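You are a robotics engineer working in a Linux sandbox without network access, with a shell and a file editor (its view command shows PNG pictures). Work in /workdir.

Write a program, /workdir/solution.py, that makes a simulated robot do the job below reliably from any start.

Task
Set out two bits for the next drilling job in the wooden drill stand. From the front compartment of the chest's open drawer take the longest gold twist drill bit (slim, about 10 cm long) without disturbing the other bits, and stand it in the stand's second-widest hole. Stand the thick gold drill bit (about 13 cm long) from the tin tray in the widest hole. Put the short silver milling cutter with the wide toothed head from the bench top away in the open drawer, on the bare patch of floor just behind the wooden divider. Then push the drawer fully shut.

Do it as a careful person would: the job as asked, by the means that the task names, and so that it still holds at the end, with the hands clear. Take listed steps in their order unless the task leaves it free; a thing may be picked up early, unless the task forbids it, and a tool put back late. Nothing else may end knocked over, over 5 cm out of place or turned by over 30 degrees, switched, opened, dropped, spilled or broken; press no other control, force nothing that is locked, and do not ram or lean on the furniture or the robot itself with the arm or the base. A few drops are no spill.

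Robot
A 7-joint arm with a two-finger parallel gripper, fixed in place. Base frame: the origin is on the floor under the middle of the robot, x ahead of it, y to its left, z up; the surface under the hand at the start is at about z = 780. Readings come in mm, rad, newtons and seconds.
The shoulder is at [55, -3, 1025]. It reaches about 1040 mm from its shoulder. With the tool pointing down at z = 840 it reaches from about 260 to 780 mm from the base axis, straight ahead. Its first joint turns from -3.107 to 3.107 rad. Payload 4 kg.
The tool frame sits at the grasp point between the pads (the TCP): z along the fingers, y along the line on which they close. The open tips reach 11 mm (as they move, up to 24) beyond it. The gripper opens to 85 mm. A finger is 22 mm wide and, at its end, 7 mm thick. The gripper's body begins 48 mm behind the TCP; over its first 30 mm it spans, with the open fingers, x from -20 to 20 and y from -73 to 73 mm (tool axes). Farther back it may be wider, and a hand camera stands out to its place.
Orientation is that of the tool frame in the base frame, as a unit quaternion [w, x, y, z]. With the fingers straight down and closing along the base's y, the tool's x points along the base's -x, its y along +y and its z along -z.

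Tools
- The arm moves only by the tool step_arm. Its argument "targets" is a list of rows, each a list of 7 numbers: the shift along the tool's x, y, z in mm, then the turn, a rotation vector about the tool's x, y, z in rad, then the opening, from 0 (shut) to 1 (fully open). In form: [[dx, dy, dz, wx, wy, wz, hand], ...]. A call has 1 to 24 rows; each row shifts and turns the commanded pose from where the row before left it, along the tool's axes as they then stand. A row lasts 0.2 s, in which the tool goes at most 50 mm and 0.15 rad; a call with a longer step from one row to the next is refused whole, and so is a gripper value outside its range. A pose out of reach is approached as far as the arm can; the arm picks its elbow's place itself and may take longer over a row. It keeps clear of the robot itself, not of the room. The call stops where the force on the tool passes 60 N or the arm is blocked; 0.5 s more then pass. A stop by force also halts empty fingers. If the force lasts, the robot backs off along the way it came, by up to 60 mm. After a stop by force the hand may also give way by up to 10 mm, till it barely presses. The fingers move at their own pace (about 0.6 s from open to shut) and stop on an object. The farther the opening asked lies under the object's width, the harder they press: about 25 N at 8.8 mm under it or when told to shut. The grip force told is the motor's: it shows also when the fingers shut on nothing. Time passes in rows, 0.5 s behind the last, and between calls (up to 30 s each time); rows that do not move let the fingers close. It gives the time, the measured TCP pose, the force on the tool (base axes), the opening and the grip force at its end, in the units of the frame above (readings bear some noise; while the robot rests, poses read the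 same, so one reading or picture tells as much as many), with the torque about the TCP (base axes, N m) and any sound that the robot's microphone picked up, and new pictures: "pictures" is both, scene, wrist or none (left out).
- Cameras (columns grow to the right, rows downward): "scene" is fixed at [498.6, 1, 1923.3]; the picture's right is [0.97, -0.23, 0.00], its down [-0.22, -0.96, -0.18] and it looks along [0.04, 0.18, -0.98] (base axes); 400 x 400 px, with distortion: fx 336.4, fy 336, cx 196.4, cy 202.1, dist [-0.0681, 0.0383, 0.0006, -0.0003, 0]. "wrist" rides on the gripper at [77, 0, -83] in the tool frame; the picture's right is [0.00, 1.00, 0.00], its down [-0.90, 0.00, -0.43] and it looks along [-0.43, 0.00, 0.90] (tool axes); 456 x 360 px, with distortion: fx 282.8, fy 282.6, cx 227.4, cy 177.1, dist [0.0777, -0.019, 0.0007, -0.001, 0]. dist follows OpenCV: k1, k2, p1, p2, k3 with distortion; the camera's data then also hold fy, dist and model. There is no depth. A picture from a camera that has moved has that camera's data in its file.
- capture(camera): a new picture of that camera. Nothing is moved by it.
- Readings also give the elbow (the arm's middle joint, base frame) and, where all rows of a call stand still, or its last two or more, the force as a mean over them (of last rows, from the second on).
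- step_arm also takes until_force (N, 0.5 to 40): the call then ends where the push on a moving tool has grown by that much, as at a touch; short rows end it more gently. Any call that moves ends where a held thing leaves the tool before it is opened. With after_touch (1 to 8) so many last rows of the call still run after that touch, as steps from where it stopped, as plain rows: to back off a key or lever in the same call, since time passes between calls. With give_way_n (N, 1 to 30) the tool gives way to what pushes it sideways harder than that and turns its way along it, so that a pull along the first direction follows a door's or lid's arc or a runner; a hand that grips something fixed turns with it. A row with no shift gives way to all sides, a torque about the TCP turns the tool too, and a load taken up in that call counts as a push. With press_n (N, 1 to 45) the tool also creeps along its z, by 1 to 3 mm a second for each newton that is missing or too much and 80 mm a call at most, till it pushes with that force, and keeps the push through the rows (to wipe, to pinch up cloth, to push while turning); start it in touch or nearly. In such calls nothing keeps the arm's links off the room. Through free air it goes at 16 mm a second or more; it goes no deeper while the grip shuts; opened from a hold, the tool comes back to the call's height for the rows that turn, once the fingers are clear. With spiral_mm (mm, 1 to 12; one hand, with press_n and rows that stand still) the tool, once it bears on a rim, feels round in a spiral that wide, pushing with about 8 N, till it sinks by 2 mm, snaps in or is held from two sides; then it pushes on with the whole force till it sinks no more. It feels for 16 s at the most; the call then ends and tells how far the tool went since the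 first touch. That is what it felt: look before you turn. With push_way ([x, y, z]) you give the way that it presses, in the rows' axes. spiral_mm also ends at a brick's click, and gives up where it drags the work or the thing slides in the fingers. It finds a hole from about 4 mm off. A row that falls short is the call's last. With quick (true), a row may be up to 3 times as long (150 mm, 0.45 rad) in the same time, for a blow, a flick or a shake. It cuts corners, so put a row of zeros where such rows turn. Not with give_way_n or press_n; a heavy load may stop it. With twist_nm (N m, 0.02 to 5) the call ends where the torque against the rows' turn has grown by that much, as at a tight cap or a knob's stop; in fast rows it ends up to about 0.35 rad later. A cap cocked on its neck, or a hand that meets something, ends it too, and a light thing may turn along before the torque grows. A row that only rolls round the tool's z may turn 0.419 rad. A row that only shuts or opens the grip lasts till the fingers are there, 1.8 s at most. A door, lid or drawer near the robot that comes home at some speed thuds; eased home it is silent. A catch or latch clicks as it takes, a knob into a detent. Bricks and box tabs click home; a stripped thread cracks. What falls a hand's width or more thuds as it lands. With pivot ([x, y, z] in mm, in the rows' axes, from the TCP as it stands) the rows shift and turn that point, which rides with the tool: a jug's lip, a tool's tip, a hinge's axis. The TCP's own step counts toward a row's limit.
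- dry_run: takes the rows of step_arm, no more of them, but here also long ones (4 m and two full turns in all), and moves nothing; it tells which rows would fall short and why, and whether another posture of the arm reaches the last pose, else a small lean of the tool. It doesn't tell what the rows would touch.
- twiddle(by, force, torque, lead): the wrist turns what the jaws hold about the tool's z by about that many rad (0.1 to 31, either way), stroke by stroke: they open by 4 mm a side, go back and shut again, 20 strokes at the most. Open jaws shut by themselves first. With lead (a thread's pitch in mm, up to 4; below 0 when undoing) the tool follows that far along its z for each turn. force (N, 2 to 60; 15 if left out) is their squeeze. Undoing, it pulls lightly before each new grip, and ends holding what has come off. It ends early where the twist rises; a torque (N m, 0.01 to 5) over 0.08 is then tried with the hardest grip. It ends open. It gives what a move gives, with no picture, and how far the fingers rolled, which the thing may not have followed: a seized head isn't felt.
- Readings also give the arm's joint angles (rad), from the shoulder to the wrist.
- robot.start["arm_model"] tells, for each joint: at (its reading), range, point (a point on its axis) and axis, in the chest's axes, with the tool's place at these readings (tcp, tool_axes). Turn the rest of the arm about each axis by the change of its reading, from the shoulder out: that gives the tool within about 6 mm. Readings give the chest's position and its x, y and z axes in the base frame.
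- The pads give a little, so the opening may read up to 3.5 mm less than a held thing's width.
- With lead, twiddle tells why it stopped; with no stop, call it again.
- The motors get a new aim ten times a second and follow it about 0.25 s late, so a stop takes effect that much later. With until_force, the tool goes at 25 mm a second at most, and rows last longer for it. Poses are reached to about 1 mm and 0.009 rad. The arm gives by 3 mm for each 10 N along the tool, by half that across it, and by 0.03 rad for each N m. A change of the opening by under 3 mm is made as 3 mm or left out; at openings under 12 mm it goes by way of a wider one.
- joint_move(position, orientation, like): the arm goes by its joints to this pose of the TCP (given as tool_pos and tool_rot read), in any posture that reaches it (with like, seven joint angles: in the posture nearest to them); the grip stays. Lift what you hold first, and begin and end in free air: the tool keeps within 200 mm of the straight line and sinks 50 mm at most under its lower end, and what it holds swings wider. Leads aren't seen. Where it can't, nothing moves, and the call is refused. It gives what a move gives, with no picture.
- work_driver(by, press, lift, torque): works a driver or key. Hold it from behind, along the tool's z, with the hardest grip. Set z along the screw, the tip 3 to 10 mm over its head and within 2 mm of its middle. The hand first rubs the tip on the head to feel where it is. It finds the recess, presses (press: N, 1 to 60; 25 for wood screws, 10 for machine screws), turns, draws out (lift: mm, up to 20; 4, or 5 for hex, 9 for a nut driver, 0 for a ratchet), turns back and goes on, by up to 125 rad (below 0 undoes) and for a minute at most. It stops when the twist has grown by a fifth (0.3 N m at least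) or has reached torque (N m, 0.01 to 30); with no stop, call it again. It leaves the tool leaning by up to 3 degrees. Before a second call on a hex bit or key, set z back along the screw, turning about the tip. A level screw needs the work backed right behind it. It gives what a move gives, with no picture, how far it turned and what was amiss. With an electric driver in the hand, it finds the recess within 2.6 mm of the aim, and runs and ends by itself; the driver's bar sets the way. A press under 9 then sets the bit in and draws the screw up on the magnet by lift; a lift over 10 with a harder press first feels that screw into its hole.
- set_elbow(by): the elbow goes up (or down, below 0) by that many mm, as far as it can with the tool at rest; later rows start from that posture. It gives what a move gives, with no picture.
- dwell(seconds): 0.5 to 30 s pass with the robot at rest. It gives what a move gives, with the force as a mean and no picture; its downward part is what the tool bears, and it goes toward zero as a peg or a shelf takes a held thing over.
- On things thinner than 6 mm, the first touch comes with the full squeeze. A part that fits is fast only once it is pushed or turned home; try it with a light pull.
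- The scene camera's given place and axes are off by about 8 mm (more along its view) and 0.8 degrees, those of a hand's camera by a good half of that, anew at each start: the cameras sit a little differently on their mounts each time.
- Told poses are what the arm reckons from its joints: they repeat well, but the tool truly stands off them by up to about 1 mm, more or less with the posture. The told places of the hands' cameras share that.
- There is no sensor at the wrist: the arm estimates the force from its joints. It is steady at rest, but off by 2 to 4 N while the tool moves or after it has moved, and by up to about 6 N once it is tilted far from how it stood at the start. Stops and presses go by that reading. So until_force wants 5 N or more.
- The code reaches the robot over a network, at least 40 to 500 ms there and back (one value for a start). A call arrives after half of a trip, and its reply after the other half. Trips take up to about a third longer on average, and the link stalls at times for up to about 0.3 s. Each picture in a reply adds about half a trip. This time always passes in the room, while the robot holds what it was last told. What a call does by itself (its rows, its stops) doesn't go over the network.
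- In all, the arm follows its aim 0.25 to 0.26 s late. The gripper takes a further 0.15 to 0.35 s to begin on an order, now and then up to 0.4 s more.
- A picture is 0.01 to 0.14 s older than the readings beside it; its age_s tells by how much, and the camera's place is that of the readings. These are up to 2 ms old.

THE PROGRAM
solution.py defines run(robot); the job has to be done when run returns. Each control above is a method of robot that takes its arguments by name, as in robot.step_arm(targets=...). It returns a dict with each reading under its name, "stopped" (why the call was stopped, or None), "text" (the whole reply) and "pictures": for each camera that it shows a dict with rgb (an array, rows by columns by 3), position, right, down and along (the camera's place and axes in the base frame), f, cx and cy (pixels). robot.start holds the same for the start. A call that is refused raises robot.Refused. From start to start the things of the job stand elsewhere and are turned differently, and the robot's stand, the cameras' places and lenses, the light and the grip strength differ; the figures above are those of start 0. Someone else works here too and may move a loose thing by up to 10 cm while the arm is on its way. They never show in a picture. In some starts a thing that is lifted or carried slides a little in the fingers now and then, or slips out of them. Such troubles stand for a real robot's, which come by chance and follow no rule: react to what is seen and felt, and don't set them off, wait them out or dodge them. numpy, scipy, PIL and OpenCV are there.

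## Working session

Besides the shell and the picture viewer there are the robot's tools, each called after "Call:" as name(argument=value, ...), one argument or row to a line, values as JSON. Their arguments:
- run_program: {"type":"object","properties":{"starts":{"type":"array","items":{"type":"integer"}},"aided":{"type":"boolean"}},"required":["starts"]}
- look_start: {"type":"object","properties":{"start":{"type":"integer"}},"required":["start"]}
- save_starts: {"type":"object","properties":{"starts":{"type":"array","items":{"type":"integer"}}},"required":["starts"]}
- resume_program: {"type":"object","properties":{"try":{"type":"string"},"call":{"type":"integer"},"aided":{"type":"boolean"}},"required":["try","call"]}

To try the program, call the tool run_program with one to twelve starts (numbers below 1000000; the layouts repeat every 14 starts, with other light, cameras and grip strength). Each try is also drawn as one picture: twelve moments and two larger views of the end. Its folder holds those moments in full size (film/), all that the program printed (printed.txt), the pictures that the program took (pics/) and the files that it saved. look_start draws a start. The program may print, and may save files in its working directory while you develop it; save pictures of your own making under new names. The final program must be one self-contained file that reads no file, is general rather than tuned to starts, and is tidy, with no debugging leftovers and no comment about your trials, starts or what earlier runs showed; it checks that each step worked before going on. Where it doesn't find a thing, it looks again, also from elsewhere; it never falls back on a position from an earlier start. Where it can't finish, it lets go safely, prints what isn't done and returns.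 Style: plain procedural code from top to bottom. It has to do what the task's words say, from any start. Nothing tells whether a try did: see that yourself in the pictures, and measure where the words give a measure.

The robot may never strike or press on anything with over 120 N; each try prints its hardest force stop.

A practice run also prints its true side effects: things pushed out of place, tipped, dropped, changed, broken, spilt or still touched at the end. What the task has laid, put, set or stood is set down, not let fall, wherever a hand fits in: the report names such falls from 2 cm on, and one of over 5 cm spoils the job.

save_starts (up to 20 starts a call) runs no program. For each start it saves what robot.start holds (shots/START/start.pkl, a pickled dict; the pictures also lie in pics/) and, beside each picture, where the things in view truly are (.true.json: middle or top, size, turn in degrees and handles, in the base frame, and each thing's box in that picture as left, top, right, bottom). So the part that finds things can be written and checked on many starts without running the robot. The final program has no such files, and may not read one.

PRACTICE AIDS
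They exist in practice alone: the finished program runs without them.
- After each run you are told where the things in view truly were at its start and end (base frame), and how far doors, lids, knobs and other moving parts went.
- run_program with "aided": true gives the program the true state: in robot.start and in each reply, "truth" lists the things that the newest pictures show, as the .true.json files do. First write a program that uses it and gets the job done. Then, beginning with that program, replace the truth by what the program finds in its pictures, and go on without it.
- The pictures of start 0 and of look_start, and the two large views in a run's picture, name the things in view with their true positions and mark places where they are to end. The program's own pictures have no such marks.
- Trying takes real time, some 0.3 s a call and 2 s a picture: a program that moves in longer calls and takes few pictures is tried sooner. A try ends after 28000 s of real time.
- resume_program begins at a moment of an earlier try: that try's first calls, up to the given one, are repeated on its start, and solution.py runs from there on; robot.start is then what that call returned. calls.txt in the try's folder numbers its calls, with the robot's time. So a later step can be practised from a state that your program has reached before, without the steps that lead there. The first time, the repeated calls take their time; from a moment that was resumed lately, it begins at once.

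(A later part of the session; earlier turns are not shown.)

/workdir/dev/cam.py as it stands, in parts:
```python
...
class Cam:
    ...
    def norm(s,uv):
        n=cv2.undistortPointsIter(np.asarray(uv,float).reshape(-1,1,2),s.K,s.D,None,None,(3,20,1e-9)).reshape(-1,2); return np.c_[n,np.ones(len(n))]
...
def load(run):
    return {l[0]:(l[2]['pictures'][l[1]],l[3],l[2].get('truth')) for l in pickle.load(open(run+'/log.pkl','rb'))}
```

View /tmp/a.png

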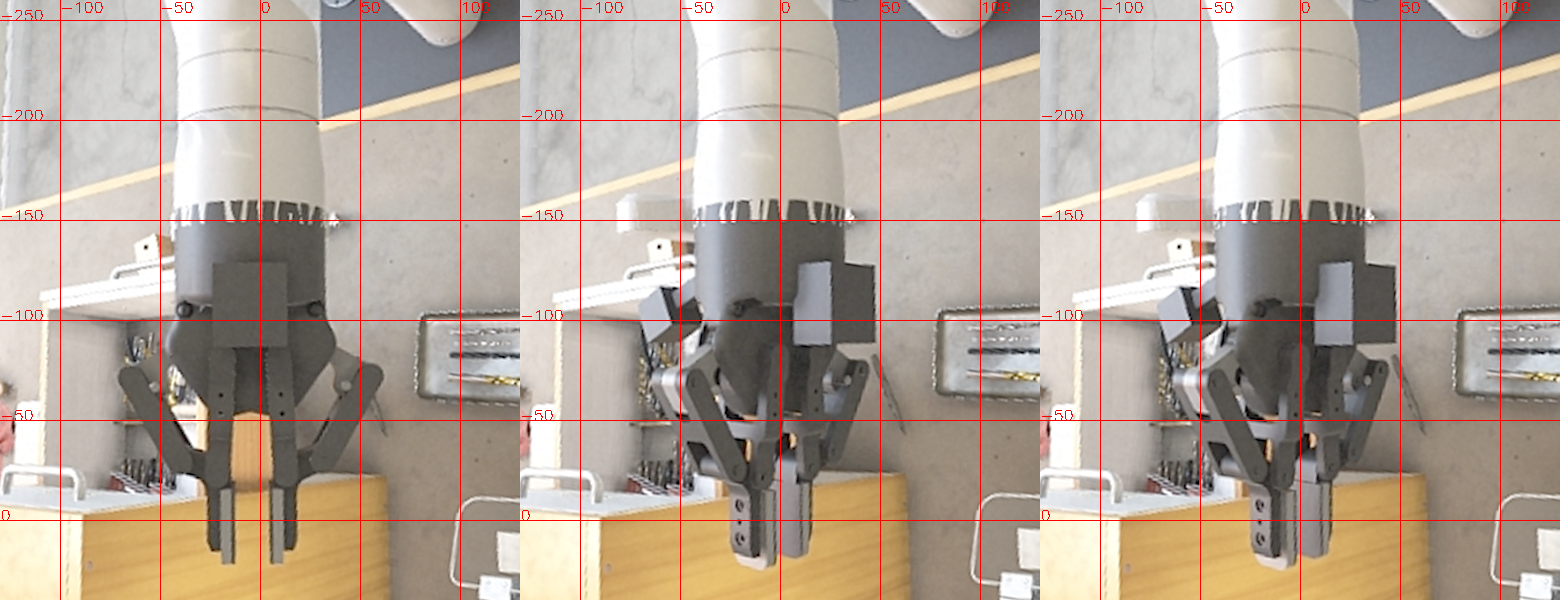

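```bash
cd /workdir
cat > dev/p0_head.py <<'E'
"""Set two drill bits in the stand, put the cutter away in the drawer and shut the drawer.

Lengths are in mm and, unless a name says otherwise, in the robot's base frame. A pose is a
pair (position of the TCP, rotation matrix of the tool). Everything is found with the hand camera.
"""
from types import SimpleNamespace as Record

import cv2
import numpy as np
from scipy.ndimage import gaussian_filter, map_coordinates
from scipy.optimize import least_squares
from scipy.spatial.transform import Rotation

UP = np.array([0.0, 0.0, 1.0])
BENCH = 780.0

# The hand, in the tool frame.
CAMERA_PLACE = np.array([77.0, 0.0, -83.0])
CAMERA_AXES = np.array([[0.0, -0.90296, -0.42972], [1.0, 0.0, 0.0], [0.0, -0.42972, 0.90296]])
FULL_OPENING = 85.0
FINGER_HALF_WIDTH = 11.0

# The drawer, in its own frame: origin at the middle of the front panel's upper outer edge,
# x into the drawer, y to the left, z up.
PANEL_HALF_WIDTH, PANEL_HEIGHT, PANEL_THICKNESS = 130.5, 142.0, 12.0
INNER_FRONT, INNER_HALF_WIDTH, RIM, FLOOR = 22.0, 120.0, -4.0, -134.0

# The stand: a block with a row of five holes.
STAND_LENGTH, STAND_WIDTH, STAND_HEIGHT = 150.0, 50.0, 40.0
HOLE_PITCH, HOLE_DEPTH = 30.0, 30.0

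SLIM = Record(name="slim gold bit", length=95.0, radius=3.4, shank=27.0, grip_at=57.0, hole=1)
THICK = Record(name="thick gold bit", length=133.0, radius=5.0, shank=47.0, grip_at=68.0, hole=0)
CUTTER = Record(name="milling cutter", length=68.0, radius=6.0, head_radius=10.0, grip_at=33.0)

W = Record()  # the robot, its latest readings and what is known of the room


class Failed(Exception):
    """A step did not work."""


# ---------------------------------------------------------------- geometry

def unit(v):
    return v / np.linalg.norm(v, axis=-1, keepdims=True)


def turn(axis, degrees):
    return Rotation.from_rotvec(np.radians(degrees) * np.asarray(axis, float)).as_matrix()


def rotation_vector(matrix):
    return Rotation.from_matrix(matrix).as_rotvec()


def heading_of(v):
    return np.degrees(np.arctan2(v[1], v[0]))


def level(heading):
    return turn(UP, heading)[:, 0]


def attitude(heading, lean=0.0, side=0.0):
    """Fingers down and camera towards the heading; lean swings the fingers that way, side across it."""
    return turn(UP, heading) @ np.diag([1.0, -1.0, -1.0]) @ turn([1, 0, 0], side) @ turn([0, 1, 0], lean)


def tip_reach(opening):
    """How far the fingertips stand beyond the TCP; they swing on an arc as they close."""
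    return -32.5 + np.sqrt(57.0 ** 2 - (opening / 2 - 5.8) ** 2)


def to_base(frame, local):
    return frame.origin + np.asarray(local, float) @ frame.axes.T


def to_local(frame, points):
    return (np.asarray(points, float) - frame.origin) @ frame.axes

E
cat > dev/p1_arm.py <<'E'

# ---------------------------------------------------------------- the arm and its clearance

def arm_model(start):
    model, chest = start["arm_model"], np.array(start["chest position"])
    axes = np.array(start["chest axes"]).T
    return Record(at=np.array(model["at"]), range=np.array(model["range"]),
                  points=np.array(model["point"]) @ axes.T + chest, axes=unit(np.array(model["axis"]) @ axes.T),
                  tcp=axes @ model["tcp"] + chest,
                  tool=Rotation.from_matrix(axes @ np.array(model["tool_axes"]).T).as_matrix())


def forward(joints):
    """TCP, tool axes, joint points and joint axes for a stack of postures."""
    joints = np.atleast_2d(joints)
    count = len(joints)
    own = Rotation.from_rotvec(((joints - W.arm.at)[..., None] * W.arm.axes).reshape(-1, 3))
    own = own.as_matrix().reshape(count, 7, 3, 3)
    rot, shift = np.tile(np.eye(3), (count, 1, 1)), np.zeros((count, 3))
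    points, axes = np.zeros((count, 7, 3)), np.zeros((count, 7, 3))
    for i in range(7):
        points[:, i] = rot @ W.arm.points[i] + shift
        axes[:, i] = rot @ W.arm.axes[i]
        rot = rot @ own[:, i]
        shift = points[:, i] - rot @ W.arm.points[i]
    return rot @ W.arm.tcp + shift, rot @ W.arm.tool, points, axes


def solve_posture(position, rot, seed):
    """The elbow-up posture near the seed that reaches the pose, or None."""
    joints, used = np.array(seed, float), [0, 1, 3, 4, 5, 6]
    joints[0] -= joints[2]
    joints[2] = 0.0
    for _ in range(30):
        tcp, tool, points, axes = (part[0] for part in forward(joints))
        error = np.r_[(position - tcp) / 300, rotation_vector(rot @ tool.T)]
        if np.abs(error).max() < 1e-3:
            return joints if joints[3] > 0 else None
        jacobian = np.vstack([np.cross(axes, tcp - points).T / 300, axes.T])[:, used]
        step = jacobian.T @ np.linalg.solve(jacobian @ jacobian.T + 1e-4 * np.eye(6), error)
        joints[used] += step * min(1.0, 0.6 / np.abs(step).max())
    return None


def joint_margin(joints):
    return min((joints - W.arm.range[:, 0]).min(), (W.arm.range[:, 1] - joints).min())


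def postures(position, rot):
    """The postures (wrist flipped or not) that reach the pose within the joints' ranges."""
    wrist = position - 309.0 * rot[:, 2] - W.arm.points[0]
    joints = solve_posture(position, rot, [np.arctan2(wrist[1], wrist[0]), 0.4, 0, 1.4, 0.1, 1.0, 0])
    if joints is None:
        return []
    flipped = joints + [0, 0, 0, 0, np.pi, -2 * joints[5], np.pi]
    wrapped = [(q + np.pi) % (2 * np.pi) - np.pi for q in (joints, flipped)]
    return [q for q in wrapped if joint_margin(q) > 0.06]


def hand_balls(opening):
    """Balls (x, y, z, radius) in the tool frame that cover the hand, save for its fingertips."""
    half = opening / 2
    balls = [(0, 0, z, r) for z, r in ((-88, 40), (-120, 39), (-155, 39), (-190, 39), (-225, 39), (-265, 45), (-309, 55))]
    balls += [(84, 0, -100, 20), (60, 0, -120, 15), (66, 0, -152, 15)]
    for s in (-1, 1):
        balls += [(66, 33 * s, -152, 15), (-52, 10 * s, -96, 9), (-52, 10 * s, -119, 9)]
        for x in (-7, 7):
            balls += [(x, s * (53 + half / 4), -72, 11), (x, s * (36 + half / 2), -50, 12), (x, s * (17 + half), -27, 12)]
    return np.array(balls, float)


def finger_balls(opening):
    reach = tip_reach(opening)
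    return np.array([(x, s * (opening / 2 + 6), reach - back, 8) for x in (-4, 4) for s in (-1, 1) for back in (7, 20, 33)])


def held_balls():
    if W.held is None:
        return np.zeros((0, 4))
    points = W.held.butt + np.linspace(0, W.held.kind.length, 8)[:, None] * W.held.along
    return np.c_[points, np.full(8, 8.0)]


def obstacles(hollow):
    """Boxes (frame, low corner, high corner) to keep off; hollow leaves the drawer's inside free."""
    boxes = []
    if W.drawer is not None:
        d, wide, gap = W.drawer, PANEL_HALF_WIDTH, W.drawer.out
        parts = [((gap, -150, -400), (gap + 400, 150, 270)),  # the chest
                 ((gap - 33, -65, 88), (gap, 65, 100)),  # the handle of the drawer above
                 ((-33, -65, -59), (0, 65, -47)),  # the drawer's own handle
                 ((gap, -900, -400), (gap + 400, 900, -120))]  # whatever stands at the back of the bench
        if hollow:
            parts += [((0, -wide, -PANEL_HEIGHT), (INNER_FRONT, wide, 0)),
                      ((0, -wide, -PANEL_HEIGHT), (gap, -INNER_HALF_WIDTH, RIM)),
                      ((0, INNER_HALF_WIDTH, -PANEL_HEIGHT), (gap, wide, RIM)),
                      ((0, -wide, -PANEL_HEIGHT), (gap, wide, FLOOR + 20))]
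        else:
            parts += [((0, -wide, -PANEL_HEIGHT), (gap, wide, 0))]
        boxes += [(d, low, high) for low, high in parts]
    if W.stand is not None:
        boxes.append((W.stand, (-STAND_LENGTH / 2, -STAND_WIDTH / 2, -STAND_HEIGHT), (STAND_LENGTH / 2, STAND_WIDTH / 2, 0)))
        for hole, height in W.standing.items():
            x = (2 - hole) * HOLE_PITCH
            boxes.append((W.stand, (x - 5, -5, 0), (x + 5, 5, height)))
    return boxes


def ball_clearance(centres, radii, boxes):
    gaps = centres[..., 2] - BENCH - 15 - radii
    for frame, low, high in boxes:
        local = to_local(frame, centres)
        outside = np.maximum(np.array(low) - local, local - np.array(high))
        distance = np.linalg.norm(np.maximum(outside, 0), axis=-1) + np.minimum(outside.max(-1), 0)
        gaps = np.minimum(gaps, distance - radii)
    return gaps.min(-1)


def clearance(joints, opening, working=False):
    """Least distance of arm and hand from the room, per posture. At work, fingertips and load don't count."""
    tcp, tool, points, _ = forward(joints)
    balls = hand_balls(opening) if working else np.vstack([hand_balls(opening), finger_balls(opening), held_balls()])
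    centres = tcp[:, None] + np.einsum("nij,kj->nki", tool, balls[:, :3])
    along = np.linspace(0, 1, 7)[:, None]
    forearm = points[:, None, 3] + along * (points[:, None, 5] - points[:, None, 3])
    return ball_clearance(np.concatenate([centres, forearm], 1), np.r_[balls[:, 3], [52.0] * 7], obstacles(working))


def follow(joints, poses):
    """The postures that the arm passes from this one through the poses, or None if it can't."""
    path = []
    for position, rot in poses:
        joints = solve_posture(position, rot, joints)
        if joints is None or joint_margin(joints) < 0.04:
            return None
        path.append(joints)
    return np.array(path)


def leg_clearance(a, b):
    steps = int(np.abs(b - a).max() / 0.04) + 2
    return clearance(np.linspace(a, b, steps), W.opening).min()


def route(start, goal):
    """Postures that lead clear of the room from start to goal, by way of folded-in postures if need be."""
    wanted = min(25.0, clearance(np.array([start, goal]), W.opening).min() - 3)
    if leg_clearance(start, goal) >= wanted:
        return [goal]
    stops = []
    for shoulder, elbow, wrist in ((-0.3, 1.55, 1.4), (-0.25, 1.9, 1.2), (-0.15, 2.15, 0.95), (0.1, 1.9, 0.8), (0.1, 1.2, 1.4)):
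        for share in (0.0, 0.5, 1.0):
            between = start + share * (goal - start)
            for bend in (0.0, between[4]):
                stops.append(np.array([between[0], shoulder, 0, elbow, bend, wrist, between[6]]))
    firsts = [q for q in stops if leg_clearance(start, q) >= wanted]
    lasts = [q for q in stops if leg_clearance(q, goal) >= wanted]
    ways = [[a, goal] if a is b else [a, b, goal] for a in firsts for b in lasts]
    ways.sort(key=lambda way: np.linalg.norm(np.diff([start] + way, axis=0) * [2, 2, 1, 2, 1, 1, 0.3], axis=1).sum())
    for way in ways:
        if len(way) == 2 or leg_clearance(way[0], way[1]) >= wanted:
            return way
    raise Failed("there is no clear way for the arm")


# ---------------------------------------------------------------- moving

def note(reply):
    """Keep the readings. The camera's place is the finer record of the pose, so it is preferred."""
    w, x, y, z = reply["tool_rot"]
    W.rot = Rotation.from_quat([x, y, z, w]).as_matrix()
    W.position = np.array(reply["tool_pos"]) + W.offset
    W.joints, W.opening = np.array(reply["joint angles"]), reply["opening"]
    W.force = np.array(reply["ft_force"])
    picture = (reply.get("pictures") or {}).get("wrist")
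    if picture is not None:
        W.rot = told_axes(picture) @ CAMERA_AXES.T
        W.position = picture["position"] - W.rot @ CAMERA_PLACE
        W.offset += 0.3 * (W.position - reply["tool_pos"] - W.offset)
    return reply


def told_axes(picture):
    return Rotation.from_matrix(np.array([picture["right"], picture["down"], picture["along"]]).T).as_matrix()


def still_rows(count):
    return [[0.0] * 6 + [W.hand]] * count


def set_opening(opening):
    W.hand = float(np.clip(opening / FULL_OPENING, 0, 1))
    note(W.robot.step_arm(targets=still_rows(3)))


def move(position, rot=None, speed=200.0, **options):
    """Go straight to the pose. Tells whether a touch or a stop ended the move."""
    rot = W.rot if rot is None else rot
    shift, swing, first = position - W.position, rotation_vector(W.rot.T @ rot), W.rot
    count = int(np.ceil(max(np.linalg.norm(shift) / (0.2 * speed), np.linalg.norm(swing) / 0.12, 1)))
    rows = []
    for i in range(count):
        axes = first @ Rotation.from_rotvec(swing * i / count).as_matrix()
        rows.append([*(axes.T @ shift / count).tolist(), *(swing / count).tolist(), W.hand])
    for i in range(0, count, 24):
        if note(W.robot.step_arm(targets=rows[i:i + 24], **options))["stopped"]:
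            return True
    return False


def glide(position, rot=None, speed=200.0):
    """A straight move through free air, which has to arrive."""
    if move(position, rot, speed) or np.linalg.norm(W.position - position) > 6:
        raise Failed("the arm did not reach its pose")


def travel(goal):
    """Go through free air to a posture, in legs so short that the arm's way is known."""
    here = W.joints
    for stop in route(here, goal) if W.drawer is not None else [goal]:
        tcp = forward(np.linspace(here, stop, 9))[0]
        bow = np.linalg.norm(tcp - np.linspace(tcp[0], tcp[-1], 9), axis=1).max()
        legs = 1 + int(np.sqrt(bow / 45))
        for joints in np.linspace(here, stop, legs + 1)[1:]:
            tcp, tool, _, _ = forward(joints)
            x, y, z, w = Rotation.from_matrix(tool[0]).as_quat().tolist()
            try:
                reply = W.robot.joint_move(position=(tcp[0] - W.offset).tolist(), orientation=[w, x, y, z], like=joints.tolist())
            except W.robot.Refused as reason:
                raise Failed(f"the arm refused a move: {reason}")
            if note(reply)["stopped"]:
                raise Failed("the arm was stopped on its way")
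        here = stop


def best_posture(poses, opening, wanted=25.0):
    """Of the poses, the first that the arm reaches with the wanted clearance, else the clearest."""
    best = None
    for position, rot in poses:
        for joints in postures(position, rot):
            if joints[5] > 0.25 and abs(joints[4]) < 2.2:
                gap = clearance(joints, opening)[0]
                if gap >= wanted:
                    return joints
                if best is None or gap > best[0]:
                    best = (gap, joints)
    if best is None or best[0] < 8:
        raise Failed("the arm has no room there")
    return best[1]

E
cat > dev/dbg.py <<'E'

# ---- DEV
import pickle, time
np.set_printoptions(precision=2, suppress=True, linewidth=200)
LOG=[]
def snap(name):
    r=note(W.robot.step_arm(targets=still_rows(3),pictures='wrist')); LOG.append((name,'wrist',dict(r),{k:v for k,v in r.items() if k!='pictures'})); pickle.dump(LOG,open('log.pkl','wb')); return r
def truth(r,name): return [t for t in r['truth'] if t['name']==name][0]
def begin(robot):
    W.robot=robot; W.offset=np.zeros(3); W.hand=1.0; W.held=None; W.drawer=None; W.stand=None; W.standing={3:57,4:46}; W.arm=arm_model(robot.start)
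    for i in range(8): note(robot.start)
E
cat > /tmp/t.py <<'E'
exec(open('dev/p0_head.py').read()+open('dev/p1_arm.py').read()+open('dev/dbg.py').read())
import json
print([round(tip_reach(o),1) for o in (85.2,64,42.4,25,17,7,0)])
for s in range(14):
    st=pickle.load(open(f'shots/{s}/start.pkl','rb')); begin(Record(start=st))
    T={t['name']:t for c in('scene','wrist') for t in json.load(open(f'shots/{s}/pics/000_{c}.true.json'))['things']}
    o=np.array(T['drill drawer']['centre'])-[639,200,1051]
    W.drawer=Record(origin=o+[475,200,1139],axes=np.eye(3),out=232.)
    h=T['10 mm hole of the drill stand']; W.stand=Record(origin=np.array(h['top'])-60*level(h['yaw'])+[0,0,30],axes=turn(UP,h['yaw']))
    t0=time.time()
    g=o+[563,254,1016]; out=[]
    for lean in(0,-5,-10,-15):
        R=attitude(-42,lean); p=g-R[:,2]*20; Q=postures(p,R); out.append([(round(clearance(q,18,True)[0]),round(joint_margin(q),2)) for q in Q if abs(q[4])<2])
    print(s,'pick',out)
    hole=to_base(W.stand,[30,0,-30]); out=[]
    for rel in range(-90,91,15):
        R=attitude(h['yaw']+180+rel,80); p=hole+57*UP-R[:,2]*20; Q=postures(p,R)
        out.append('%d:'%((h['yaw']+rel)%360-180)+','.join('%d/%.1f/%.1f'%(clearance(q,18,True)[0],joint_margin(q),q[5]) for q in Q[:1]))
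    print('   ins',' '.join(out),'%.2fs'%(time.time()-t0))
E
python3 /tmp/t.py | sed 's/np.float64//g' | cut -c1-230 | head -30
```

```text
[(11.0), (18.1), (22.4), (24.1), (24.4), (24.5), (24.2)]
0 pick [[(9, (0.53))], [(15, (0.47))], [(20, (0.41))], [(23, (0.34))]]
   ins 13:11/0.4/-1.4 28:11/0.2/1.6 43: 58: 73:10/0.2/1.6 88:5/0.4/-1.4 103:-35/0.1/1.4 118:-55/0.3/1.5 133:-50/0.4/1.7 148:-62/0.1/1.9 163: 178: -167: 0.03s
1 pick [[(9, (0.47))], [(15, (0.42))], [(20, (0.36))], [(23, (0.31))]]
   ins 143:-53/0.3/1.8 158: 173: -172: -157: -142: -127: -112: -97: -82: -67: -52: -37: 0.05s
2 pick [[(9, (0.53))], [(15, (0.47))], [(20, (0.41))], [(23, (0.35))]]
   ins -142: -127: -112: -97: -82: -67: -52: -37:11/0.1/1.9 -22:11/0.4/1.7 -7:11/0.3/1.5 8:11/0.1/1.4 23:12/0.4/-1.4 38:11/0.1/1.6 0.04s
3 pick [[(9, (0.47))], [(15, (0.42))], [(20, (0.36))], [(23, (0.31))]]
   ins 0:11/0.2/1.4 15:12/0.5/-1.4 30:11/0.1/1.5 45:11/0.1/-1.8 60:11/0.1/-1.9 75:11/0.2/-1.6 90:11/0.4/-1.4 105:-23/0.1/1.4 120:-59/0.3/1.5 135:-58/0.4/1.7 150:-53/0.1/1.9 165: -180: 0.03s
4 pick [[(9, (0.53))], [(15, (0.47))], [(20, (0.41))], [(23, (0.34))]]
   ins -97: -82: -67: -52: -37:11/0.1/1.9 -22:11/0.4/1.7 -7:11/0.3/1.5 8:11/0.6/-1.4 23:11/0.4/-1.4 38:11/0.2/1.7 53: 68:11/0.1/-1.9 83:12/0.2/1.6 0.03s
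5 pick [[(9, (0.47))], [(15, (0.42))], [(20, (0.36))], [(23, (0.31))]]
   ins -103: -88: -73: -58: -43: -28:11/0.2/1.8 -13:11/0.5/1.6 2:11/0.3/1.4 17:11/0.6/-1.4 32:11/0.4/-1.5 47:11/0.2/-1.7 62:11/0.2/-1.7 77:11/0.3/-1.6 0.04s
6 pick [[(9, (0.57))], [(15, (0.51))], [(20, (0.44))], [(23, (0.37))]]
   ins -101: -86: -71: -56: -41:11/0.2/1.9 -26:11/0.4/1.6 -11:11/0.2/1.5 4:11/0.6/-1.4 19:11/0.1/1.5 34:11/0.1/1.7 49: 64: 79:11/0.1/1.6 0.03s
7 pick [[(9, (0.57))], [(15, (0.51))], [(20, (0.44))], [(23, (0.37))]]
   ins 0:11/0.4/-1.4 15:11/0.2/1.5 30: 45: 60: 75: 90:2/0.1/1.4 105:-22/0.5/-1.4 120:-60/0.2/1.5 135:-53/0.4/1.7 150:-58/0.1/1.9 165: -180: 0.03s
8 pick [[(9, (0.46))], [(15, (0.38))], [(20, (0.3))], [(23, (0.2))]]
   ins -60: -45:11/0.2/1.8 -30:11/0.4/1.6 -15:11/0.2/1.5 0:11/0.5/-1.4 15:11/0.1/1.5 30:11/0.1/1.8 45: 60: 75:11/0.2/1.6 90:11/0.4/-1.4 105:-11/0.1/1.4 120:-52/0.4/1.6 0.03s
9 pick [[(9, (0.47))], [(15, (0.42))], [(20, (0.36))], [(23, (0.31))]]
   ins 163: 178: -167: -152: -137: -122: -107: -92: -77: -62: -47: -32:11/0.1/1.9 -17:11/0.4/1.6 0.05s
10 pick [[(9, (0.6))], [(15, (0.53))], [(20, (0.45))], [(23, (0.37))]]
   ins 0:11/0.1/1.4 15:11/0.1/1.6 30: 45: 60: 75:-7/0.1/1.6 90:1/0.1/1.4 105:-30/0.6/-1.4 120:-58/0.2/1.5 135:-53/0.3/1.7 150:-59/0.1/1.9 165: -180: 0.03s
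11 pick [[(9, (0.46))], [(15, (0.38))], [(20, (0.3))], [(23, (0.21))]]
   ins 0:11/0.5/-1.4 15:11/0.2/1.5 30: 45: 60: 75:11/0.2/1.5 90:11/0.5/-1.4 105:-15/0.2/1.4 120:-51/0.4/1.6 135:-56/0.3/1.8 150: 165: -180: 0.03s
12 pick [[(9, (0.46))], [(15, (0.38))], [(20, (0.3))], [(23, (0.2))]]
   ins 170: -175: -160: -145: -130: -115: -100: -85: -70: -55: -40:11/0.2/1.8 -25:11/0.4/1.6 -10:11/0.3/1.4 0.05s
13 pick [[(9, (0.32))], [(15, (0.24))], [(20, (0.15))], []]
   ins 153: 168: -177: -162: -147: -132: -117: -102: -87: -72: -57: -42: -27:11/0.3/1.7 0.05s
```

```bash
cd /workdir; ls; ls dev; cat dev/p0_head.py
```

```text
dev
pics
runs
shots
solution.py
start0
tab.py
ba.py
base0.py
cal.py
cam.py
cor.pkl
cor2.pkl
dbg.py
e1.py
fing.py
kin.py
mont.py
p0_head.py
p1_arm.py
plane.py
"""Set two drill bits in the stand, put the cutter away in the drawer and shut the drawer.

Lengths are in mm and, unless a name says otherwise, in the robot's base frame. A pose is a
pair (position of the TCP, rotation matrix of the tool). Everything is found with the hand camera.
"""
from types import SimpleNamespace as Record

import cv2
import numpy as np
from scipy.ndimage import gaussian_filter, map_coordinates
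from scipy.optimize import least_squares
from scipy.spatial.transform import Rotation

UP = np.array([0.0, 0.0, 1.0])
BENCH = 780.0

# The hand, in the tool frame.
CAMERA_PLACE = np.array([77.0, 0.0, -83.0])
CAMERA_AXES = np.array([[0.0, -0.90296, -0.42972], [1.0, 0.0, 0.0], [0.0, -0.42972, 0.90296]])
FULL_OPENING = 85.0
FINGER_HALF_WIDTH = 11.0

# The drawer, in its own frame: origin at the middle of the front panel's upper outer edge,
# x into the drawer, y to the left, z up.
PANEL_HALF_WIDTH, PANEL_HEIGHT, PANEL_THICKNESS = 130.5, 142.0, 12.0
INNER_FRONT, INNER_HALF_WIDTH, RIM, FLOOR = 22.0, 120.0, -4.0, -134.0

# The stand: a block with a row of five holes.
STAND_LENGTH, STAND_WIDTH, STAND_HEIGHT = 150.0, 50.0, 40.0
HOLE_PITCH, HOLE_DEPTH = 30.0, 30.0

SLIM = Record(name="slim gold bit", length=95.0, radius=3.4, shank=27.0, grip_at=57.0, hole=1)
THICK = Record(name="thick gold bit", length=133.0, radius=5.0, shank=47.0, grip_at=68.0, hole=0)
CUTTER = Record(name="milling cutter", length=68.0, radius=6.0, head_radius=10.0, grip_at=33.0)

W = Record()  # the robot, its latest readings and what is known of the room


class Failed(Exception):
    """A step did not work."""


# ---------------------------------------------------------------- geometry

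def unit(v):
    return v / np.linalg.norm(v, axis=-1, keepdims=True)


def turn(axis, degrees):
    return Rotation.from_rotvec(np.radians(degrees) * np.asarray(axis, float)).as_matrix()


def rotation_vector(matrix):
    return Rotation.from_matrix(matrix).as_rotvec()


def heading_of(v):
    return np.degrees(np.arctan2(v[1], v[0]))


def level(heading):
    return turn(UP, heading)[:, 0]


def attitude(heading, lean=0.0, side=0.0):
    """Fingers down and camera towards the heading; lean swings the fingers that way, side across it."""
    return turn(UP, heading) @ np.diag([1.0, -1.0, -1.0]) @ turn([1, 0, 0], side) @ turn([0, 1, 0], lean)


def tip_reach(opening):
    """How far the fingertips stand beyond the TCP; they swing on an arc as they close."""
    return -32.5 + np.sqrt(57.0 ** 2 - (opening / 2 - 5.8) ** 2)


def to_base(frame, local):
    return frame.origin + np.asarray(local, float) @ frame.axes.T


def to_local(frame, points):
    return (np.asarray(points, float) - frame.origin) @ frame.axes
```

```bash
cd /workdir; cat dev/p1_arm.py; cat dev/dbg.py
```

```text
# ---------------------------------------------------------------- the arm and its clearance

def arm_model(start):
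    model, chest = start["arm_model"], np.array(start["chest position"])
    axes = np.array(start["chest axes"]).T
    return Record(at=np.array(model["at"]), range=np.array(model["range"]),
                  points=np.array(model["point"]) @ axes.T + chest, axes=unit(np.array(model["axis"]) @ axes.T),
                  tcp=axes @ model["tcp"] + chest,
                  tool=Rotation.from_matrix(axes @ np.array(model["tool_axes"]).T).as_matrix())


def forward(joints):
    """TCP, tool axes, joint points and joint axes for a stack of postures."""
    joints = np.atleast_2d(joints)
    count = len(joints)
    own = Rotation.from_rotvec(((joints - W.arm.at)[..., None] * W.arm.axes).reshape(-1, 3))
    own = own.as_matrix().reshape(count, 7, 3, 3)
    rot, shift = np.tile(np.eye(3), (count, 1, 1)), np.zeros((count, 3))
    points, axes = np.zeros((count, 7, 3)), np.zeros((count, 7, 3))
    for i in range(7):
        points[:, i] = rot @ W.arm.points[i] + shift
        axes[:, i] = rot @ W.arm.axes[i]
        rot = rot @ own[:, i]
        shift = points[:, i] - rot @ W.arm.points[i]
    return rot @ W.arm.tcp + shift, rot @ W.arm.tool, points, axes


def solve_posture(position, rot, seed):
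    """The elbow-up posture near the seed that reaches the pose, or None."""
    joints, used = np.array(seed, float), [0, 1, 3, 4, 5, 6]
    joints[0] -= joints[2]
    joints[2] = 0.0
    for _ in range(30):
        tcp, tool, points, axes = (part[0] for part in forward(joints))
        error = np.r_[(position - tcp) / 300, rotation_vector(rot @ tool.T)]
        if np.abs(error).max() < 1e-3:
            return joints if joints[3] > 0 else None
        jacobian = np.vstack([np.cross(axes, tcp - points).T / 300, axes.T])[:, used]
        step = jacobian.T @ np.linalg.solve(jacobian @ jacobian.T + 1e-4 * np.eye(6), error)
        joints[used] += step * min(1.0, 0.6 / np.abs(step).max())
    return None


def joint_margin(joints):
    return min((joints - W.arm.range[:, 0]).min(), (W.arm.range[:, 1] - joints).min())


def postures(position, rot):
    """The postures (wrist flipped or not) that reach the pose within the joints' ranges."""
    wrist = position - 309.0 * rot[:, 2] - W.arm.points[0]
    joints = solve_posture(position, rot, [np.arctan2(wrist[1], wrist[0]), 0.4, 0, 1.4, 0.1, 1.0, 0])
    if joints is None:
        return []
    flipped = joints + [0, 0, 0, 0, np.pi, -2 * joints[5], np.pi]
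    wrapped = [(q + np.pi) % (2 * np.pi) - np.pi for q in (joints, flipped)]
    return [q for q in wrapped if joint_margin(q) > 0.06]


def hand_balls(opening):
    """Balls (x, y, z, radius) in the tool frame that cover the hand, save for its fingertips."""
    half = opening / 2
    balls = [(0, 0, z, r) for z, r in ((-88, 40), (-120, 39), (-155, 39), (-190, 39), (-225, 39), (-265, 45), (-309, 55))]
    balls += [(84, 0, -100, 20), (60, 0, -120, 15), (66, 0, -152, 15)]
    for s in (-1, 1):
        balls += [(66, 33 * s, -152, 15), (-52, 10 * s, -96, 9), (-52, 10 * s, -119, 9)]
        for x in (-7, 7):
            balls += [(x, s * (53 + half / 4), -72, 11), (x, s * (36 + half / 2), -50, 12), (x, s * (17 + half), -27, 12)]
    return np.array(balls, float)


def finger_balls(opening):
    reach = tip_reach(opening)
    return np.array([(x, s * (opening / 2 + 6), reach - back, 8) for x in (-4, 4) for s in (-1, 1) for back in (7, 20, 33)])


def held_balls():
    if W.held is None:
        return np.zeros((0, 4))
    points = W.held.butt + np.linspace(0, W.held.kind.length, 8)[:, None] * W.held.along
    return np.c_[points, np.full(8, 8.0)]


def obstacles(hollow):
    """Boxes (frame, low corner, high corner) to keep off; hollow leaves the drawer's inside free."""
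    boxes = []
    if W.drawer is not None:
        d, wide, gap = W.drawer, PANEL_HALF_WIDTH, W.drawer.out
        parts = [((gap, -150, -400), (gap + 400, 150, 270)),  # the chest
                 ((gap - 33, -65, 88), (gap, 65, 100)),  # the handle of the drawer above
                 ((-33, -65, -59), (0, 65, -47)),  # the drawer's own handle
                 ((gap, -900, -400), (gap + 400, 900, -120))]  # whatever stands at the back of the bench
        if hollow:
            parts += [((0, -wide, -PANEL_HEIGHT), (INNER_FRONT, wide, 0)),
                      ((0, -wide, -PANEL_HEIGHT), (gap, -INNER_HALF_WIDTH, RIM)),
                      ((0, INNER_HALF_WIDTH, -PANEL_HEIGHT), (gap, wide, RIM)),
                      ((0, -wide, -PANEL_HEIGHT), (gap, wide, FLOOR + 20))]
        else:
            parts += [((0, -wide, -PANEL_HEIGHT), (gap, wide, 0))]
        boxes += [(d, low, high) for low, high in parts]
    if W.stand is not None:
        boxes.append((W.stand, (-STAND_LENGTH / 2, -STAND_WIDTH / 2, -STAND_HEIGHT), (STAND_LENGTH / 2, STAND_WIDTH / 2, 0)))
        for hole, height in W.standing.items():
            x = (2 - hole) * HOLE_PITCH
            boxes.append((W.stand, (x - 5, -5, 0), (x + 5, 5, height)))
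    return boxes


def ball_clearance(centres, radii, boxes):
    gaps = centres[..., 2] - BENCH - 15 - radii
    for frame, low, high in boxes:
        local = to_local(frame, centres)
        outside = np.maximum(np.array(low) - local, local - np.array(high))
        distance = np.linalg.norm(np.maximum(outside, 0), axis=-1) + np.minimum(outside.max(-1), 0)
        gaps = np.minimum(gaps, distance - radii)
    return gaps.min(-1)


def clearance(joints, opening, working=False):
    """Least distance of arm and hand from the room, per posture. At work, fingertips and load don't count."""
    tcp, tool, points, _ = forward(joints)
    balls = hand_balls(opening) if working else np.vstack([hand_balls(opening), finger_balls(opening), held_balls()])
    centres = tcp[:, None] + np.einsum("nij,kj->nki", tool, balls[:, :3])
    along = np.linspace(0, 1, 7)[:, None]
    forearm = points[:, None, 3] + along * (points[:, None, 5] - points[:, None, 3])
    return ball_clearance(np.concatenate([centres, forearm], 1), np.r_[balls[:, 3], [52.0] * 7], obstacles(working))


def follow(joints, poses):
    """The postures that the arm passes from this one through the poses, or None if it can't."""
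    path = []
    for position, rot in poses:
        joints = solve_posture(position, rot, joints)
        if joints is None or joint_margin(joints) < 0.04:
            return None
        path.append(joints)


def leg_clearance(a, b):
    steps = int(np.abs(b - a).max() / 0.04) + 2
    return clearance(np.linspace(a, b, steps), W.opening).min()


def route(start, goal):
    """Postures that lead clear of the room from start to goal, by way of folded-in postures if need be."""
    wanted = min(25.0, clearance(np.array([start, goal]), W.opening).min() - 3)
    if leg_clearance(start, goal) >= wanted:
        return [goal]
    stops = []
    for shoulder, elbow, wrist in ((-0.3, 1.55, 1.4), (-0.25, 1.9, 1.2), (-0.15, 2.15, 0.95), (0.1, 1.9, 0.8), (0.1, 1.2, 1.4)):
        for share in (0.0, 0.5, 1.0):
            between = start + share * (goal - start)
            for bend in (0.0, between[4]):
                stops.append(np.array([between[0], shoulder, 0, elbow, bend, wrist, between[6]]))
    firsts = [q for q in stops if leg_clearance(start, q) >= wanted]
    lasts = [q for q in stops if leg_clearance(q, goal) >= wanted]
    ways = [[a, goal] if a is b else [a, b, goal] for a in firsts for b in lasts]
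    ways.sort(key=lambda way: np.linalg.norm(np.diff([start] + way, axis=0) * [2, 2, 1, 2, 1, 1, 0.3], axis=1).sum())
    for way in ways:
        if len(way) == 2 or leg_clearance(way[0], way[1]) >= wanted:
            return way
    raise Failed("there is no clear way for the arm")


# ---------------------------------------------------------------- moving

def note(reply):
    """Keep the readings. The camera's place is the finer record of the pose, so it is preferred."""
    w, x, y, z = reply["tool_rot"]
    W.rot = Rotation.from_quat([x, y, z, w]).as_matrix()
    W.position = np.array(reply["tool_pos"]) + W.offset
    W.joints, W.opening = np.array(reply["joint angles"]), reply["opening"]
    W.force = np.array(reply["ft_force"])
    picture = (reply.get("pictures") or {}).get("wrist")
    if picture is not None:
        W.rot = told_axes(picture) @ CAMERA_AXES.T
        W.position = picture["position"] - W.rot @ CAMERA_PLACE
        W.offset += 0.3 * (W.position - reply["tool_pos"] - W.offset)
    return reply


def told_axes(picture):
    return Rotation.from_matrix(np.array([picture["right"], picture["down"], picture["along"]]).T).as_matrix()


def still_rows(count):
    return [[0.0] * 6 + [W.hand]] * count


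def set_opening(opening):
    W.hand = float(np.clip(opening / FULL_OPENING, 0, 1))
    note(W.robot.step_arm(targets=still_rows(3)))


def move(position, rot=None, speed=200.0, **options):
    """Go straight to the pose. Tells whether a touch or a stop ended the move."""
    rot = W.rot if rot is None else rot
    shift, swing, first = position - W.position, rotation_vector(W.rot.T @ rot), W.rot
    count = int(np.ceil(max(np.linalg.norm(shift) / (0.2 * speed), np.linalg.norm(swing) / 0.12, 1)))
    rows = []
    for i in range(count):
        axes = first @ Rotation.from_rotvec(swing * i / count).as_matrix()
        rows.append([*(axes.T @ shift / count).tolist(), *(swing / count).tolist(), W.hand])
    for i in range(0, count, 24):
        if note(W.robot.step_arm(targets=rows[i:i + 24], **options))["stopped"]:
            return True
    return False


def glide(position, rot=None, speed=200.0):
    """A straight move through free air, which has to arrive."""
    if move(position, rot, speed) or np.linalg.norm(W.position - position) > 6:
        raise Failed("the arm did not reach its pose")


def travel(goal):
    """Go through free air to a posture, in legs so short that the arm's way is known."""
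    here = W.joints
    for stop in route(here, goal) if W.drawer is not None else [goal]:
        tcp = forward(np.linspace(here, stop, 9))[0]
        bow = np.linalg.norm(tcp - np.linspace(tcp[0], tcp[-1], 9), axis=1).max()
        legs = 1 + int(np.sqrt(bow / 45))
        for joints in np.linspace(here, stop, legs + 1)[1:]:
            tcp, tool, _, _ = forward(joints)
            x, y, z, w = Rotation.from_matrix(tool[0]).as_quat().tolist()
            try:
                reply = W.robot.joint_move(position=(tcp[0] - W.offset).tolist(), orientation=[w, x, y, z], like=joints.tolist())
            except W.robot.Refused as reason:
                raise Failed(f"the arm refused a move: {reason}")
            if note(reply)["stopped"]:
                raise Failed("the arm was stopped on its way")
        here = stop


def best_posture(poses, opening, wanted=25.0):
    """Of the poses, the first that the arm reaches with the wanted clearance, else the clearest."""
    best = None
    for position, rot in poses:
        for joints in postures(position, rot):
            if joints[5] > 0.25 and abs(joints[4]) < 2.2:
                gap = clearance(joints, opening)[0]
                if gap >= wanted:
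                    return joints
                if best is None or gap > best[0]:
                    best = (gap, joints)
    if best is None or best[0] < 8:
        raise Failed("the arm has no room there")
    return best[1]


# ---- DEV
import pickle, time
np.set_printoptions(precision=2, suppress=True, linewidth=200)
LOG=[]
def snap(name):
    r=note(W.robot.step_arm(targets=still_rows(3),pictures='wrist')); LOG.append((name,'wrist',dict(r),{k:v for k,v in r.items() if k!='pictures'})); pickle.dump(LOG,open('log.pkl','wb')); return r
def truth(r,name): return [t for t in r['truth'] if t['name']==name][0]
def begin(robot):
    W.robot=robot; W.offset=np.zeros(3); W.hand=1.0; W.held=None; W.drawer=None; W.stand=None; W.standing={3:57,4:46}; W.arm=arm_model(robot.start)
    for i in range(8): note(robot.start)
```

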